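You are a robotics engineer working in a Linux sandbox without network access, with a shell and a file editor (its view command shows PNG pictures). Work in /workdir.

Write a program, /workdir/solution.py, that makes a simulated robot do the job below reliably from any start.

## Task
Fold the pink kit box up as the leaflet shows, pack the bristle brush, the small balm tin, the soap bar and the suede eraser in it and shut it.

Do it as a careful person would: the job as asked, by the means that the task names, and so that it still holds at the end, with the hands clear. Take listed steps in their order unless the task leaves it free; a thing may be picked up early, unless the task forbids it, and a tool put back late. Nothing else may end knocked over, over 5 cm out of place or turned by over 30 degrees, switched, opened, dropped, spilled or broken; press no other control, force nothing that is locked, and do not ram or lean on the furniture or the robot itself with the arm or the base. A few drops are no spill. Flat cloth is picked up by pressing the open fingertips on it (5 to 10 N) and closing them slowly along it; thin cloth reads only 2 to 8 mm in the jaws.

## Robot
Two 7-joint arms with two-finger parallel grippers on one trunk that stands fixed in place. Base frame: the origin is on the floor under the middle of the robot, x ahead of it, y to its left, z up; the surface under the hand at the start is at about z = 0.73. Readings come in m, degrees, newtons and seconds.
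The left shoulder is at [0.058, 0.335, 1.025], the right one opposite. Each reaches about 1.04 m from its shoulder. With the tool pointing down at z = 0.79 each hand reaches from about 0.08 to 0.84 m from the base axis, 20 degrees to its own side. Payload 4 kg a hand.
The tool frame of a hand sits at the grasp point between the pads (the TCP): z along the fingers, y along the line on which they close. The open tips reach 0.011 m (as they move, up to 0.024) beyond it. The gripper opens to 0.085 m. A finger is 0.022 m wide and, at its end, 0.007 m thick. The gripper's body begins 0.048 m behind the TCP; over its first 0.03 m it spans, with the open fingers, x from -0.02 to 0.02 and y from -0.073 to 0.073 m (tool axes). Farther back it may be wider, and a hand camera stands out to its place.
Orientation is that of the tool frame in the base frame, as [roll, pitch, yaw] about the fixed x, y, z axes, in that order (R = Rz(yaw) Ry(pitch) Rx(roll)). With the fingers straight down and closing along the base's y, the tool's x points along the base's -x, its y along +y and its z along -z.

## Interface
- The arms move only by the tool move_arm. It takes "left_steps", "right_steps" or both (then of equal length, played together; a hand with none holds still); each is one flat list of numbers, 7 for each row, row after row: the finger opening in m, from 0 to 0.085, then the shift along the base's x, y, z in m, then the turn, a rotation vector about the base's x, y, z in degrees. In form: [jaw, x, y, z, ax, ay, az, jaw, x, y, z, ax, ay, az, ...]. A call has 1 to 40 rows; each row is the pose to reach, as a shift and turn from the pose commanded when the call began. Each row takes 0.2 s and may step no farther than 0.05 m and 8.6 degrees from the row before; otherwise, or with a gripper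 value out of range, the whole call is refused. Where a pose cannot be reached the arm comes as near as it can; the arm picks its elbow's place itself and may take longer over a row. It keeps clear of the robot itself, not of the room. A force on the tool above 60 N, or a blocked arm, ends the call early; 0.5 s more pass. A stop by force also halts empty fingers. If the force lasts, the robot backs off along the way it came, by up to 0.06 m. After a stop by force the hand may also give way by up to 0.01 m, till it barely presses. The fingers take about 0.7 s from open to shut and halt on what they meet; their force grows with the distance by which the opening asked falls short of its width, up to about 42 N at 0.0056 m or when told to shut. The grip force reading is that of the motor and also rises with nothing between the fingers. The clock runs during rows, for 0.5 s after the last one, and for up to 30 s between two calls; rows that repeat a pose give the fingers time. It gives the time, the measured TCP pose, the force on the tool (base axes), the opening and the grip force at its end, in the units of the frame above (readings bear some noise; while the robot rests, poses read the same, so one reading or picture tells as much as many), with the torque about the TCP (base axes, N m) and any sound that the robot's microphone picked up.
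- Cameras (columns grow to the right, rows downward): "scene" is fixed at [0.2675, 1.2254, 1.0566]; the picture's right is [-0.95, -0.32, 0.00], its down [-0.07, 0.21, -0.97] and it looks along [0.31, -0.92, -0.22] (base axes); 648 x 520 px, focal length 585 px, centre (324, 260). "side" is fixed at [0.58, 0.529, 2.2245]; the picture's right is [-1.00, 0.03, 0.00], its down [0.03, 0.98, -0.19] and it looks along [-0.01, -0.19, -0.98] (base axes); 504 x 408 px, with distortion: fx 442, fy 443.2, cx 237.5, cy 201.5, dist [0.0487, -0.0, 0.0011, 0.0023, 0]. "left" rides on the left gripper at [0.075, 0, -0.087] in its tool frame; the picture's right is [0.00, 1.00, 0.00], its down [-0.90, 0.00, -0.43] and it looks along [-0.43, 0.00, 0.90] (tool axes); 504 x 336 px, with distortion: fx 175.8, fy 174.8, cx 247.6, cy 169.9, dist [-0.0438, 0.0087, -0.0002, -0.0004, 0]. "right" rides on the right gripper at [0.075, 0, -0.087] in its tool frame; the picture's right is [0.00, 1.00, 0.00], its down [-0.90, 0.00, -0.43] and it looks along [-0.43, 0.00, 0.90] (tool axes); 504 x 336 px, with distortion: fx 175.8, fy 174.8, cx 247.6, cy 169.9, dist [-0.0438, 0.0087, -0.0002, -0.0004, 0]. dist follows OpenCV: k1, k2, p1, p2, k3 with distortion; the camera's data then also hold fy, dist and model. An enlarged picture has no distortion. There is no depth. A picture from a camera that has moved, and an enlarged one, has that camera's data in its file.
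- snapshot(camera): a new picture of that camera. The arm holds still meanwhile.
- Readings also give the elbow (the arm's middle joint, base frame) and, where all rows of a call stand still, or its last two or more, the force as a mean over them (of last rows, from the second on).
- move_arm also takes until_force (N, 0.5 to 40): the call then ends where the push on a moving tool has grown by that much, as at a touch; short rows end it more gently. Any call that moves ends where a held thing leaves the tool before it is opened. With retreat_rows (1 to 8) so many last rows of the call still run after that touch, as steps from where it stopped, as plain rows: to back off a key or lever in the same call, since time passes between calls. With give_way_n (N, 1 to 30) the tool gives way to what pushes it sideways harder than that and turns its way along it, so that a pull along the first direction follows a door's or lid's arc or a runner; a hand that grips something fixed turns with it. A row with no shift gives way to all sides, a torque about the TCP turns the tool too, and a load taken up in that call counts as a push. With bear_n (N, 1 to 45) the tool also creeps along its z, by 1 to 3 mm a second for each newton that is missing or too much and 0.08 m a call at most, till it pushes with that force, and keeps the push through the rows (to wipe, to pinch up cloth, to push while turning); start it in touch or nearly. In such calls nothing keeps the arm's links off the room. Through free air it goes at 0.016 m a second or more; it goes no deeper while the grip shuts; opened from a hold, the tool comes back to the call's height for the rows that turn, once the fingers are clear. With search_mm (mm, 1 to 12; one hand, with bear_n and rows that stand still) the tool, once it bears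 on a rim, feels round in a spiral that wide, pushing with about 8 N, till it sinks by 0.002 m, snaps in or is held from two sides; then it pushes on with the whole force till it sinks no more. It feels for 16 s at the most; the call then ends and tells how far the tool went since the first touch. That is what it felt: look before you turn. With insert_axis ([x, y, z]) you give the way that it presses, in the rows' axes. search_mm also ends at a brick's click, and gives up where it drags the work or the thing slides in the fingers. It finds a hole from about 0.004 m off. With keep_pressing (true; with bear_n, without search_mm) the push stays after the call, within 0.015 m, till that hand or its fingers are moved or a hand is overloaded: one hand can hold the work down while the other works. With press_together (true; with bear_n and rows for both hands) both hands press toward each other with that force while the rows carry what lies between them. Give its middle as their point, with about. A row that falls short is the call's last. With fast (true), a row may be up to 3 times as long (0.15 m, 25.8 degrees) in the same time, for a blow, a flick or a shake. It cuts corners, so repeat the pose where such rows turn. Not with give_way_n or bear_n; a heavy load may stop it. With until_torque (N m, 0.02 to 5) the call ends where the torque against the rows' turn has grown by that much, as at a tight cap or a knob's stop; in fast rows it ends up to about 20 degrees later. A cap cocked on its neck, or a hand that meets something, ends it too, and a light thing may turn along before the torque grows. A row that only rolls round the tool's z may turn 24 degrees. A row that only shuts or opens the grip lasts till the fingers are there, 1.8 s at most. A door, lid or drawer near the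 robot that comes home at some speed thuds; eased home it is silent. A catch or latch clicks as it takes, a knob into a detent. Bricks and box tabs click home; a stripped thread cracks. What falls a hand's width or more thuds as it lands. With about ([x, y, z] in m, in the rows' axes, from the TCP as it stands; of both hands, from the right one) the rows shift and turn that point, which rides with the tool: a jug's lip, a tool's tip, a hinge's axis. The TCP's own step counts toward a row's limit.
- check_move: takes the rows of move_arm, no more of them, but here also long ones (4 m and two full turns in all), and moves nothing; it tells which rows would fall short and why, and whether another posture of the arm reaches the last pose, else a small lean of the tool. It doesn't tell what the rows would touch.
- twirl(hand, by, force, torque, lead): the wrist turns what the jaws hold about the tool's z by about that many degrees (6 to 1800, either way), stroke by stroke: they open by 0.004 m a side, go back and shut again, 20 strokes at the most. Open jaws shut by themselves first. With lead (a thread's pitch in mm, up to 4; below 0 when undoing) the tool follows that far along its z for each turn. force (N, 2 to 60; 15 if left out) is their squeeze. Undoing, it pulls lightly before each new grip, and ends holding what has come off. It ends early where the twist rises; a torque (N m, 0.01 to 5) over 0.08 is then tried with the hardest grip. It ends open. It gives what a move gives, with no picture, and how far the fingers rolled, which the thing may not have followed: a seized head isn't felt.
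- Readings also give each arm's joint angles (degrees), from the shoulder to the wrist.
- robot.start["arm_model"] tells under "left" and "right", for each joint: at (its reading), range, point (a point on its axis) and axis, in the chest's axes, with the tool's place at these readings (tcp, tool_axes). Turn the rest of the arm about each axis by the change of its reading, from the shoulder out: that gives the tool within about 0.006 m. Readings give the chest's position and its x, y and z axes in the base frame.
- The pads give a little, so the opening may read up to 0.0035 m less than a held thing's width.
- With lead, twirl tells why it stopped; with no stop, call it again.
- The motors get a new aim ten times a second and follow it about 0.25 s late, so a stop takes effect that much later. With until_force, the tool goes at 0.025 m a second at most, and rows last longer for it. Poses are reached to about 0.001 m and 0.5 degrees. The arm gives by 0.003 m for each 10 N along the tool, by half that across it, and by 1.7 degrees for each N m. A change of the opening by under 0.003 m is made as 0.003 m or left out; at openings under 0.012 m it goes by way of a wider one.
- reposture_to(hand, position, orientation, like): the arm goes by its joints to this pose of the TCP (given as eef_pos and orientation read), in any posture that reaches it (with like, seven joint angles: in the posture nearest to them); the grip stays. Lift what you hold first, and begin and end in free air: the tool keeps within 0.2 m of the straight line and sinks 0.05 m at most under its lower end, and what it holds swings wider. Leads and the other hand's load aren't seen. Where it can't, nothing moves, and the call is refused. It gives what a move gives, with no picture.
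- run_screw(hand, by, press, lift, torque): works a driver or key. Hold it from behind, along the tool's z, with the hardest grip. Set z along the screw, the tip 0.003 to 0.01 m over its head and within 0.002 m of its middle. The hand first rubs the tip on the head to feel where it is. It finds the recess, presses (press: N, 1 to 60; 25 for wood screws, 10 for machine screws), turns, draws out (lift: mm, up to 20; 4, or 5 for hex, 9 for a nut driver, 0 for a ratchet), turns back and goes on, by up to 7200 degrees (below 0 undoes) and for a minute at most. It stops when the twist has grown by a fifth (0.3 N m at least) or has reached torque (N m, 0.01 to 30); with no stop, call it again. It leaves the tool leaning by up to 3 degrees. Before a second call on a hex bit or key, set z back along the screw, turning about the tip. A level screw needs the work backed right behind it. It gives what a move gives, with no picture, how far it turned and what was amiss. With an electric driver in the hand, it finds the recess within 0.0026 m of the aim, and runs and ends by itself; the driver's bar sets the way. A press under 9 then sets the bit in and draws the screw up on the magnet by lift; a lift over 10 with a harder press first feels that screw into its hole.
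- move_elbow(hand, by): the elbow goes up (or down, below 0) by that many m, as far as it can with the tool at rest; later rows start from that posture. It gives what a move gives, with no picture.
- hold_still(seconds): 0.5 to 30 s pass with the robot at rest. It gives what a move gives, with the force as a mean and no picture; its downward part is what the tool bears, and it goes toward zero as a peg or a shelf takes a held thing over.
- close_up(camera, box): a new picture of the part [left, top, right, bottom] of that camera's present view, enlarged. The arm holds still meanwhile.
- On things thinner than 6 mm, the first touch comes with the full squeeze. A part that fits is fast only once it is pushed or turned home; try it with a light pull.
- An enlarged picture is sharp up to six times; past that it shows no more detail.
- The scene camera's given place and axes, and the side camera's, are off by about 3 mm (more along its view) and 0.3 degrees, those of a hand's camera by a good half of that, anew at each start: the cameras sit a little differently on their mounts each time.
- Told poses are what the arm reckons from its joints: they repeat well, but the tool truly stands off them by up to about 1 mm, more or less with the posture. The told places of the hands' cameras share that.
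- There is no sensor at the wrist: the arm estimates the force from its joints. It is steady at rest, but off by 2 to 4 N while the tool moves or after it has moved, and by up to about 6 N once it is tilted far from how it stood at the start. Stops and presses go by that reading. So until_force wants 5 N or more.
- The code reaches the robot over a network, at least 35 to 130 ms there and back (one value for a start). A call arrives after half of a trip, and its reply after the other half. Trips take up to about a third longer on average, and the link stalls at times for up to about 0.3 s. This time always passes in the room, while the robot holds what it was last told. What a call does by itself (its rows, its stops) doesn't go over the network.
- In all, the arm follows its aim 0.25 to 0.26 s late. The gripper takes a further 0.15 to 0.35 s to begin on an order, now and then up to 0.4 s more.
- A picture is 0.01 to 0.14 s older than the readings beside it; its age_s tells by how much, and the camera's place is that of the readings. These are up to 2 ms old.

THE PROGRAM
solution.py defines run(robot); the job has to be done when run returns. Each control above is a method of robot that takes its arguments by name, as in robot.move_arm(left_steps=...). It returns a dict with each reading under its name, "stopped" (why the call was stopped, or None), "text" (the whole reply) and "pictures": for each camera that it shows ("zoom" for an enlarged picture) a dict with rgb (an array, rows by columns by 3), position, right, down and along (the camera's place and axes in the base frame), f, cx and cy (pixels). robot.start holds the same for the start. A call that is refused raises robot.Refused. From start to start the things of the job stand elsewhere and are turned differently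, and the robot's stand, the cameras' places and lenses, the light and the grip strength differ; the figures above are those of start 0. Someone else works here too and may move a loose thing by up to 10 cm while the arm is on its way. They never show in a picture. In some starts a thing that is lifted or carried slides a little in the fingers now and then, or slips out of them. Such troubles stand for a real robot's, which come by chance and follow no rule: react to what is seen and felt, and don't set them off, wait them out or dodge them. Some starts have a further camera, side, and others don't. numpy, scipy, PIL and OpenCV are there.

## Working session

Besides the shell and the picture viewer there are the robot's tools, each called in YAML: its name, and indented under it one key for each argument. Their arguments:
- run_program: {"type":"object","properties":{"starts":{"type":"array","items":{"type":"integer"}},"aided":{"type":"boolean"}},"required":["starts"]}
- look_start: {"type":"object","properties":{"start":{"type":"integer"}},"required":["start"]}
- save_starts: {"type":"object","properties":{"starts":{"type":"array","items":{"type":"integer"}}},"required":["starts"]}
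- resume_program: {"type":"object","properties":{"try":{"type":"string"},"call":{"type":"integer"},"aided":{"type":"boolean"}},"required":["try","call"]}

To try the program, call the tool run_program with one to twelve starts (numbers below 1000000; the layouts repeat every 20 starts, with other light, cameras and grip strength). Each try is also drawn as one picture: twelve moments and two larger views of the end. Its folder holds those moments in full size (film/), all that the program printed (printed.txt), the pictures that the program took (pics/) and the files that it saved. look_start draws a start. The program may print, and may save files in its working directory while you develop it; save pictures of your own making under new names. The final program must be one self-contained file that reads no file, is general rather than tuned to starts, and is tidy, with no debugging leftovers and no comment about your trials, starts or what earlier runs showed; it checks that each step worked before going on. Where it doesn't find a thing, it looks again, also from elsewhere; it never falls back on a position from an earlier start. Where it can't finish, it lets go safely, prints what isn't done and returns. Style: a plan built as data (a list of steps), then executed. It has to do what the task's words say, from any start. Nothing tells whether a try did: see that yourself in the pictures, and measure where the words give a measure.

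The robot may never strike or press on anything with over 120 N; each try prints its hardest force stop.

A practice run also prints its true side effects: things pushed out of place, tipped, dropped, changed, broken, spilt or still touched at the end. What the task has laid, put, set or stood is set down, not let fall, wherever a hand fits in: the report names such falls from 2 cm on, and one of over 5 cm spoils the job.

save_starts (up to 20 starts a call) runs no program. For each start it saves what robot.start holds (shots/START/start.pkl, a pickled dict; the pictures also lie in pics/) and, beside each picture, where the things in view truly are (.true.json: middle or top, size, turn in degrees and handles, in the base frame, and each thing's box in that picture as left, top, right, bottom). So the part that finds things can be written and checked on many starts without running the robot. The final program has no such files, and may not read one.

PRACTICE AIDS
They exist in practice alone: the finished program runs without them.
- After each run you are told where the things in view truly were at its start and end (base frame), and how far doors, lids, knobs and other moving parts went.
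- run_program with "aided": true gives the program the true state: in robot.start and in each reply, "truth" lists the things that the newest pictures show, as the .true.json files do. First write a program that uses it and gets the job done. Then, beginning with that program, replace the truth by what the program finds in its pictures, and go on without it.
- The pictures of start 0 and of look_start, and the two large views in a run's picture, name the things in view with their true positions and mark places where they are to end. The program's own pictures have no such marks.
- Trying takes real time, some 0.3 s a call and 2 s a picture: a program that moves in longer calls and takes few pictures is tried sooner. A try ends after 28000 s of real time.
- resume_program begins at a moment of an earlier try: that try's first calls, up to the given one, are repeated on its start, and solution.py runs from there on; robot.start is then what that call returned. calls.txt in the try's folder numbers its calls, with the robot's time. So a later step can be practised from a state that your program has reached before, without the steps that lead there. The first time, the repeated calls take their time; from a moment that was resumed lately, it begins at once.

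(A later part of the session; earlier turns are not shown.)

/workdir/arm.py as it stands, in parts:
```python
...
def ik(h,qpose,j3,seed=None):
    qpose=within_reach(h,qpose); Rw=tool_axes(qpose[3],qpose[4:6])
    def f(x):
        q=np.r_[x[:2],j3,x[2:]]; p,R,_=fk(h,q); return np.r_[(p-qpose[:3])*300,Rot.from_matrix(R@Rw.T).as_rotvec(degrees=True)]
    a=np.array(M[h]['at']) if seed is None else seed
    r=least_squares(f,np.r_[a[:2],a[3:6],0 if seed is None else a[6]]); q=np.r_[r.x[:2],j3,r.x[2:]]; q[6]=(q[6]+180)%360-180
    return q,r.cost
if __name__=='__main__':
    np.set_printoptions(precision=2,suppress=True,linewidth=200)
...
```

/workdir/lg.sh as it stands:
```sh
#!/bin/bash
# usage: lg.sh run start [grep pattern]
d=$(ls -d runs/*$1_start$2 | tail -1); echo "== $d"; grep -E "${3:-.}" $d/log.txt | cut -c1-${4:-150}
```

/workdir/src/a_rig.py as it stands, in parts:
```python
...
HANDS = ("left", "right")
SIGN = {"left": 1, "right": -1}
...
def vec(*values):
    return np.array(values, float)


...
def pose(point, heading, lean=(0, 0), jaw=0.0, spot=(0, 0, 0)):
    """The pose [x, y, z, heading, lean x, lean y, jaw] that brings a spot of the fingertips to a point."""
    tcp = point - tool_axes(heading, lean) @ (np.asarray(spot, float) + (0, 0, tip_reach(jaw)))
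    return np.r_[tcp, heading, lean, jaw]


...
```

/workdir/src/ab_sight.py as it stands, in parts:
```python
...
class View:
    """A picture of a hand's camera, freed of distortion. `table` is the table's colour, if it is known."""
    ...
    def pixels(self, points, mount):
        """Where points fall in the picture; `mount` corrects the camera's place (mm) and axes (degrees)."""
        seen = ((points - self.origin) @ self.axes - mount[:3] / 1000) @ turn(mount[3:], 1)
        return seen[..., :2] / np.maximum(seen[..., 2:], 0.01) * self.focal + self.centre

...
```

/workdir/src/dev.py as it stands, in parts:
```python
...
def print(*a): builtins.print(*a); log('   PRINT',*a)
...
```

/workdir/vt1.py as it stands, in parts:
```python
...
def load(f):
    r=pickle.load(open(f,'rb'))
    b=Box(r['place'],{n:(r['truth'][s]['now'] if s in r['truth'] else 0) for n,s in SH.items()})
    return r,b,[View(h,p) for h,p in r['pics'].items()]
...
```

```bash
cd /workdir; cat runs/074_start132/log.txt | cut -c1-200; cat runs/074_start132/calls.txt; grep -h "DROP" runs/074_*/log.txt | cut -c1-150; for s in 127 129 136; do ./lg.sh 074 $s '==' 250 | sed -E 's/ t=.* J / J /' | tr '\n' ';' | sed 's/\[[0-9]*\] == //g'; echo; done; ./lg.sh 074 139 . 170 | sed -n '/== pack/,/== lower/p'; ./lg.sh 074 127 . 170 | sed -n '/== fold_wing left/,/== fold_flap/p'
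```

```text
   NOTE 4 right hand out of reach, : row 2 (row 2: joint 6, 7 at its end (1 is at the shoulder); short by 0.015 m and 3.0 degrees)
   PRINT Stopped: out of reach. Not done: raise the right side; raise the left side; fold the right ears in; fold the left ears in; lift the front wall; roll the front wall over the ears and lock it; 
1 3.7 s move_arm
2 3.8 s snapshot
3 3.9 s snapshot
4 11.1 s move_arm
5 12.5 s move_arm
6 13.8 s move_arm
   DROP bristle brush at [  40.5 -197.9] lands [  56.1 -195.3] 0.749 -34.0 93
   DROP small balm tin at [  -9.6 -195.8] lands [  -8.4 -193.6] 0.745 -89.0 15
   DROP suede eraser at [ 32.  -66.6] lands [ 18.6 -63.2] 0.741 -83.0 0
   DROP bristle brush at [ 31.  -51.1] lands [ 28.7 -49.5] 0.743 -91.0 0
   DROP soap bar at [ -21.  -167.1] lands [ -21.  -164.1] 0.739 -89.0 0
   DROP suede eraser at [  32.  -140.2] lands [  31.7 -139.5] 0.738 -91.0 0
   DROP suede eraser at [ 32. -96.] lands [  31.7 -109.8] 0.757 -92.0 90
   DROP bristle brush at [  31.9 -174.9] lands [  30.3 -172.8] 0.74 -87.0 0
   DROP small balm tin at [-22.  -65.9] lands [-20.6 -61.3] 0.742 -90.0 0
   DROP bristle brush at [ 31.  -46.1] lands [ 30.9 -47. ] 0.743 -90.0 0
   DROP small balm tin at [ -22.  -110.4] lands [ -20.5 -166.1] 0.739 93.0 180
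   DROP soap bar at [ -21.  -158.6] lands [ -21.2 -158.1] 0.757 -89.0 0
   DROP suede eraser at [ -56.7 -242.8] lands [ -55.3 -240.9] 0.747 -92.0 0
   DROP bristle brush at [ 31.  -95.6] lands [  26.7 -109.2] 0.769 -87.0 67
   DROP bristle brush at [31.   3.3] lands [31.5  3.5] 0.743 -88.0 0
   DROP soap bar at [ -21. -105.] lands [ -24.9 -165.8] 0.739 89.0 180
   DROP bristle brush at [  41.  -233.7] lands [  41.7 -232.8] 0.749 -89.0 0
   DROP small balm tin at [-22.   23.2] lands [-23.1  23.2] 0.742 -84.0 0
   DROP soap bar at [ -21. -140.] lands [ -21.7 -137. ] 0.739 -85.0 0
   DROP suede eraser at [  28.2 -173.1] lands [  29.5 -167.4] 0.753 -90.0 37
   DROP bristle brush at [  31.  -130.2] lands [  54.2 -132.8] 0.74 -87.0 0
   DROP soap bar at [ -23.9 -233.8] lands [ -25.  -230.3] 0.748 -86.0 0
   DROP suede eraser at [  -9.7 -204.6] lands [ -10.  -199.8] 0.747 -90.0 20
== runs/074_start127;flat  J l63,170,35 r78,136,33;raise_side right J l52,70,56 r52,127,14;raise_side left J l45,71,36 r35,118,23;fold_ears right J l53,70,56 r47,134,15;fold_ears left J l36,81,36 r38,118,23;lift_front  J l60,70,36 r29,119,13;lock_front  J l39,68,38 r29,116,44;draw_near  J l23,62,33 r62,118,20;fold_wing right J l63,62,58 r54,128,20;fold_wing left J l40,72,41 r49,117,32;fold_flap  J l68,62,35 r26,118,32;fold_flap  J l68,62,34 r26,117,32;raise_back  J l-15,79,33 r6,116,33;pack  J l70,63,33 r33,136,27;lower_lid  J l50,69,46 r15,123,57;shut_lid  J l33,69,26 r38,122,70;press_home  J l26,69,26 r61,127,14;
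== runs/074_start129;flat  J l68,168,36 r74,136,21;raise_side right J l45,72,29 r60,135,18;raise_side left J l39,79,18 r41,128,24;fold_ears right J l47,72,29 r57,140,17;fold_ears left J l30,82,18 r44,127,25;lift_front  J l57,71,18 r40,127,16;lock_front  J l36,69,21 r36,124,31;draw_near  J l17,62,19 r70,124,30;fold_wing right J l56,63,31 r68,135,30;fold_wing left J l32,78,21 r59,123,41;fold_flap  J l61,62,21 r36,123,40;raise_back  J l-24,76,23 r18,122,43;pack  J l20,69,29 r70,123,30;pack  J l50,102,29 r69,124,29;pack  J l53,93,37 r69,124,29;pack  J l57,84,47 r69,124,29;
== runs/074_start136;flat  J l60,167,26 r63,121,33;raise_side right J l33,73,63 r37,126,21;raise_side left J l24,78,29 r20,115,42;fold_ears right J l36,72,65 r35,137,21;fold_ears left J l16,90,29 r22,114,41;lift_front  J l40,71,32 r17,115,20;lock_front  J l19,69,32 r16,121,48;draw_near  J l67,69,30 r62,116,19;fold_wing right J l58,70,54 r52,126,20;fold_wing left J l37,80,35 r51,114,31;fold_flap  J l67,69,31 r27,114,32;raise_back  J l-12,73,32 r5,112,34;pack  J l67,70,31 r22,133,27;lower_lid  J l43,77,48 r18,118,60;shut_lid  J l34,77,24 r37,118,71;press_home  J l26,77,24 r62,123,13;
[281] == pack  t=514 [445.  155.8   0.9] m0.88  err [0.9 0.2 0. ] J l66,72,29 r21,136,24
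bristle brush [array([0., 5.]), array([-0.,  0.])]
small balm tin [array([-1., -5.]), array([ 1., -4.])]
soap bar [array([3., 3.]), array([ 3., -2.])]
suede eraser [array([3., 9.]), array([3., 7.])]
[286] guide: beL=93 beR=93 top=88 bw=34 wL?=45 wR?=46 flap?=91 box 444,156,1 |r z53 e1,1,7 F-1,-3,13 J l30,-29,66,-72 r-24,62,43,64
[288] up: beL?=93 beR?=93 top=88 bw?=34 lid=40 wL=45 wR=46 flap=91 box 444,156,1 |l z145 e-1,-0,1 F-1,-1,-2 |r z53 e1,1,7 F-1,-3,15
[292] straddle (41, 0): beL=93 beR=93 top?=88 bw?=91 lid=38 wL=79 wR=78 flap=91 box 439,155,0 |l z123 e0,2,-0 F-1,6,-2 |r z122 e1,-2,-1 F2,-7,1
   STOP 293 row 1 (left hand): the held thing left the tool; the commanded pose is now the measured on
   STOP 294 row 1 (left hand): the held thing left the tool; the commanded pose is now the measured on
   STOP 295 row 1 (right hand): the held thing left the tool; the commanded pose is now the measured o
   STOP 296 row 1 (right hand): the held thing left the tool; the commanded pose is now the measured o
   PRINT lower the lid with its wings inside: stopped in row 1 (right hand): the held thing left the tool; the commanded pose is now the measured one
[301] == lower_lid  t=562 [420.7 172.    0.7] m0.86 bw=39/42 lid=20/17 wL=51/50 wR=50/49 err [0.9 0.2 0. ] J l46,78,40 r23,120,62
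[170] == fold_wing left t=320 [443.  171.6  -1.3] m0.98 beL=95/94 wL=48/47 err [-0.2 -0.8 -0.1] J l40,72,41 r49,117,32
[180] edge lag=1.0 shift=-34.6,1.4: beL=94 beR=96 top?=79 wL=47 wR=45 box 446,173,-1 |l z4 e1,-1,4 F2,1,4 |r z4 e-1,11,31 F-13,-3,36
[182] flip: beL=94 beR=96 top?=79 wL=47 wR=45 box 446,173,-1 |l z18 e0,0,-1 F-3,-1,-0
[184] over: beL=94 beR=96 top?=79 wL=47 wR=45 box 446,173,-1 |l z3 e1,-0,3 F-2,1,7
[189] == fold_flap  t=354 [445.1 172.8  -1. ] m0.98 flap=1/1 err [-0.1 -0.4 -0.3] J l68,62,35 r26,118,32
```

```bash
cd /workdir && python3 - <<'E'
import pickle,glob,numpy as np,cv2
exec(open('src/a_rig.py').read()); exec(open('src/ab_sight.py').read())
tiles=[]
for s,name in ((126,'bristle brush'),(129,'suede eraser'),(131,'small balm tin'),(134,'bristle brush')):
    row=[]
    fs=[f for f in sorted(glob.glob(f'runs/074_start{s}/rec_*_seek.pkl'))]
    for f in fs:
        r=pickle.load(open(f,'rb'))
        if r['more'][0]!=name or r['more'][1] is not None: continue
        h,p=list(r['pics'].items())[-1]; v=View(h,p,r['table'][h]); c=v.pixels(np.array(r['truth'][name]['centre']),r['mounts'][h])
        if not(50<c[0]<450 and 45<c[1]<200): continue
        im=p['rgb'][int(c[1])-45:int(c[1])+45,int(c[0])-50:int(c[0])+50]
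        row.append(cv2.resize(im,(250,225),interpolation=cv2.INTER_CUBIC))
        if len(row)==4: break
    while len(row)<4: row.append(np.zeros((225,250,3),np.uint8))
    tiles.append(np.hstack(row))
cv2.imwrite('v/odd.png',np.vstack(tiles)[...,::-1])
for f in sorted(glob.glob('shots/*/start.pkl'),key=lambda f:int(f.split('/')[1]))[:40]:
    s=pickle.load(open(f,'rb')); print(f.split('/')[1],*[[round(s[h+'_joint angles'][k]) for k in (0,2,4,6)] for h in HANDS],end=' | ')
E
grep -B4 "row 14 (right" runs/0[56]*/log.txt | cut -c1-150 | head
```

```text
0 [-18, -42, 17, 153] [-19, -54, 24, 144] | 1 [0, -34, 17, 146] [-11, -49, 24, 142] | 2 [-14, -37, 13, 157] [-5, -43, 24, 140] | 3 [2, -29, 16, 147] [29, 51, -20, -156] | 4 [3, -28, 14, 149] [-29, -60, 34, 149] | 5 [14, -22, 7, 144] [21, 64, -38, -140] | 6 [8, -31, 17, 142] [39, 83, -33, -134] | 7 [-12, -36, 16, 152] [-16, -49, 25, 142] | 8 [5, -28, 14, 148] [-28, -59, 29, 149] | 9 [27, 47, -21, -156] [3, -37, 13, 140] | 10 [-9, -36, 16, 151] [-28, -63, 38, 145] | 11 [-22, -56, 27, 142] [-24, -54, 22, 148] | 12 [-2, -36, 18, 145] [-36, -64, 36, 150] | 13 [-6, -34, 16, 149] [-27, -62, 37, 146] | 14 [23, -18, 10, 137] [-41, -83, 35, 138] | 15 [-5, -45, 22, 142] [-26, -67, 30, 140] | 16 [-13, -46, 19, 148] [-20, -50, 23, 146] | 17 [-6, -33, 14, 152] [-26, -67, 30, 140] | 18 [7, -30, 11, 142] [-35, -65, 36, 150] | 19 [0, -36, 11, 144] [-14, -50, 26, 141] | runs/055_start63/log.txt-[225] hover soap bar none
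runs/055_start63/log.txt-[227] hover soap bar [ 474.2 -236.9   94.2] [43. 64.] err [-0.8  1.1] 0
runs/055_start63/log.txt-[229] touch 8.9: beL=94 beR=94 top?=88 bw?=35 lid?=2 wL=45 wR=46 flap=92 box 446,125,0 |r z9 e0,0,0 F0,-1,2
runs/055_start63/log.txt-[230] grip soap bar w=40.0 g=20.8: beL=94 beR=94 top?=88 bw?=35 lid?=2 wL=45 wR=46 flap=92 box 446,125,0 |r z11 e-1,-1,-1 F1,
runs/055_start63/log.txt:   STOP 231 row 14 (right hand): the held thing left the tool; the commanded pose is now the measured 
runs/055_start63/log.txt:   PRINT packing the soap bar: stopped in row 14 (right hand): the held thing left the tool; the commanded pose is now the me
```

View /workdir/v/odd.png

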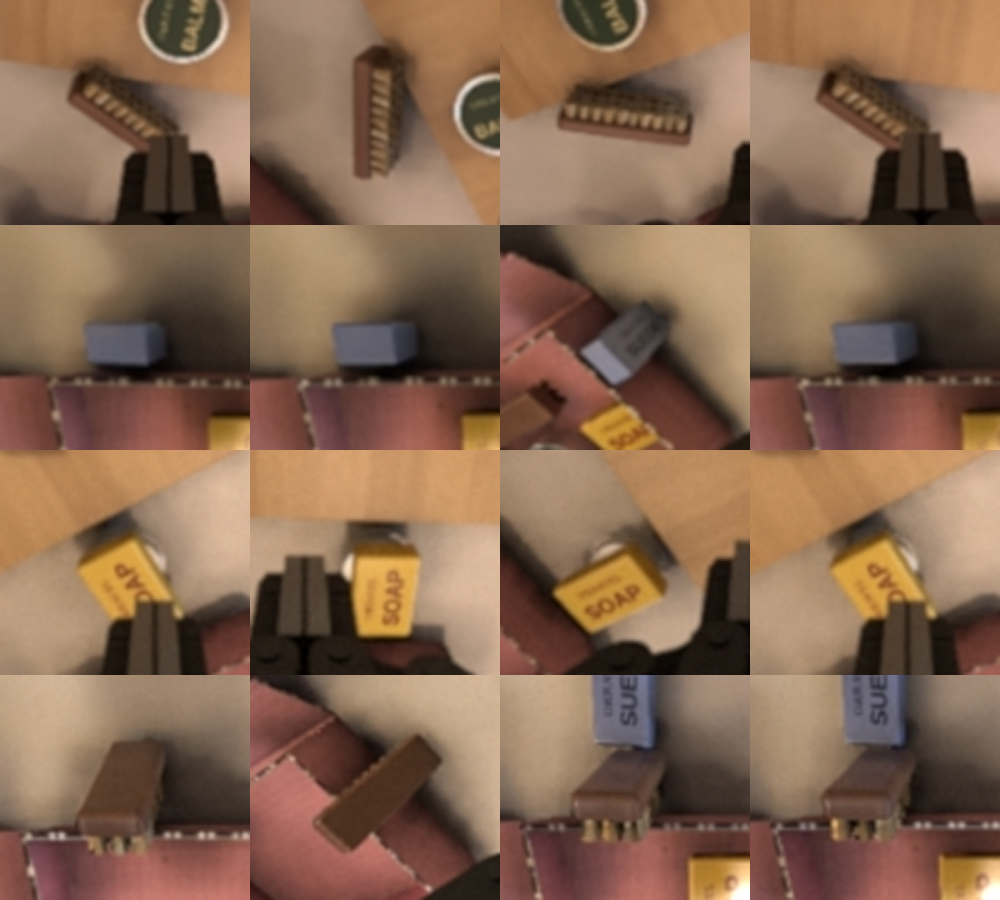

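save_starts:
  starts: [132,112,52]

```text
shots/132: start.pkl, pics/000_scene.true.json, pics/000_right.true.json, pics/000_left.true.json, pics/000_side.true.json
shots/112: start.pkl, pics/000_scene.true.json, pics/000_right.true.json, pics/000_left.true.json, pics/000_side.true.json
shots/52: start.pkl, pics/000_scene.true.json, pics/000_right.true.json, pics/000_left.true.json, pics/000_side.true.json
```

```bash
cd /workdir && python3 - <<'E'
import pickle,glob,numpy as np
for k in (132,112,52,12):
    s=pickle.load(open(f'shots/{k}/start.pkl','rb')); print(k,*[(s[h+'_joint angles'],s[h+'_eef_pos']) for h in ('right',)])
E
grep -h "== flat" runs/074*/log.txt | sed -E 's/.* J / /' | tr '\n' ';'; python3 - <<'E'
exec(open('/workdir/arm.py').read().split("if __name__")[0].replace("open('","open('/workdir/"))
np.set_printoptions(precision=0,suppress=True)
for y in (0.05,0.11,0.26):
  for hd in (180,150):
    o=''
    for h,s in SIGN.items():
        q=pose(vec(.5,y+.085*s,.93),hd)
        for j3 in (-60,-30,0,30,60):
            a,c=ik(h,q,j3); o+=f' {a[6]:.0f}'
        o+=' |'
    print(y,hd,o)
E
```

```text
132 ([35.3, 27.6, 64.3, 83.2, -24.8, 84.5, -151.3], [0.5061, -0.3659, 1.0532])
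112 ([-38.9, 39.2, -82.3, 91.5, 39.1, 83.9, 133.9], [0.4703, -0.2731, 1.0165])
52 ([-20.9, 36.3, -53.8, 80.9, 29.3, 77.4, 146.2], [0.5386, -0.249, 0.9919])
12 ([-35.5, 39.4, -64.1, 83.7, 35.5, 79.0, 149.9], [0.5337, -0.3293, 0.9879])
 l62,159,36 r63,123,45; l63,170,35 r78,136,33; l68,168,36 r74,136,21; l61,169,29 r65,122,36; l61,160,22 r63,121,32; l61,159,28 r64,124,42; l60,167,26 r63,121,33; l61,159,23 r63,122,29; l60,162,22 r61,125,42;0.05 180  126 142 156 170 -175 | 117 132 146 160 175 |
0.05 150  156 172 -174 -160 -145 | 87 102 116 130 145 |
0.11 180  133 149 163 176 -168 | 114 128 141 155 168 |
0.11 150  163 179 -167 -154 -138 | 84 98 111 125 138 |
0.26 180  152 169 -178 -165 -150 | 117 124 131 139 146 |
0.26 150  -178 -161 -148 -135 -120 | 87 94 101 109 116 |
```

```bash
cd /workdir && python3 - <<'E'
import pickle,glob,numpy as np,cv2
exec(open('src/a_rig.py').read()); exec(open('src/ab_sight.py').read())
np.set_printoptions(precision=2,suppress=True)
row=[];name='small balm tin'
for f in sorted(glob.glob(f'runs/074_start131/rec_*_seek.pkl')):
    r=pickle.load(open(f,'rb'))
    if r['more'][0]!=name or r['more'][1] is not None: continue
    h,p=list(r['pics'].items())[-1]; v=View(h,p,r['table'][h]); c=v.pixels(np.array(r['truth'][name]['centre'])+(0,0,.009),r['mounts'][h])
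    if not(50<c[0]<450 and 45<c[1]<200): continue
    x,y=int(c[0]),int(c[1]); im=p['rgb'][y-45:y+45,x-50:x+50]
    print(f[-16:],v.colour[y-6:y+6,x-6:x+6].mean((0,1)),p['rgb'][y-6:y+6,x-6:x+6].mean((0,1)),np.median(im,(0,1)))
    row.append(cv2.resize(im,(250,225),interpolation=cv2.INTER_CUBIC))
    if len(row)==3: break
cv2.imwrite('v/odd.png',np.hstack(row)[...,::-1])
E
```

```text
rec_100_seek.pkl [-0.27  0.69] [198.72 141.54  61.29] [180. 139.  91.]
rec_125_seek.pkl [-0.25  0.56] [217.58 163.48  80.08] [188. 147.  99.]
rec_128_seek.pkl [-0.34  0.73] [188.13 137.53  56.4 ] [149. 117.  71.]
```

View /workdir/v/odd.png

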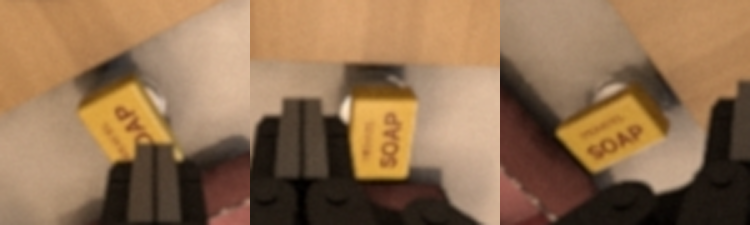

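```bash
cd /workdir && python3 - <<'E'
import pickle,glob,numpy as np,cv2
exec(open('src/a_rig.py').read()); exec(open('src/ab_sight.py').read())
np.set_printoptions(precision=2,suppress=True)
row=[];name='small balm tin'
for f in sorted(glob.glob(f'runs/074_start131/rec_*_seek.pkl'),key=lambda f:int(f.split('_')[2])):
    r=pickle.load(open(f,'rb'))
    if r['more'][0]!=name or r['more'][1] is not None: continue
    h,p=list(r['pics'].items())[-1]; v=View(h,p,r['table'][h]); c=v.pixels(np.array(r['truth'][name]['centre'])+(0,0,.009),r['mounts'][h])
    if not(50<c[0]<450 and 45<c[1]<200): continue
    x,y=int(c[0]),int(c[1]); im=p['rgb'][y-45:y+45,x-50:x+50]
    print(f[-16:],v.colour[y-6:y+6,x-6:x+6].mean((0,1)),p['rgb'][y-6:y+6,x-6:x+6].mean((0,1)),np.median(im,(0,1)))
    row.append(cv2.resize(im,(250,225),interpolation=cv2.INTER_CUBIC))
    if len(row)==3: break
cv2.imwrite('v/odd.png',np.hstack(row)[...,::-1])
E
```

```text
/rec_25_seek.pkl [-0.07 -0.18] [228.34 221.8  205.12] [165. 130.  90.]
/rec_29_seek.pkl [-0.04 -0.01] [227.59 197.52 162.69] [172. 133.  97.]
/rec_56_seek.pkl [-0.25  0.55] [216.11 162.28  80.03] [185. 145.  99.]
```

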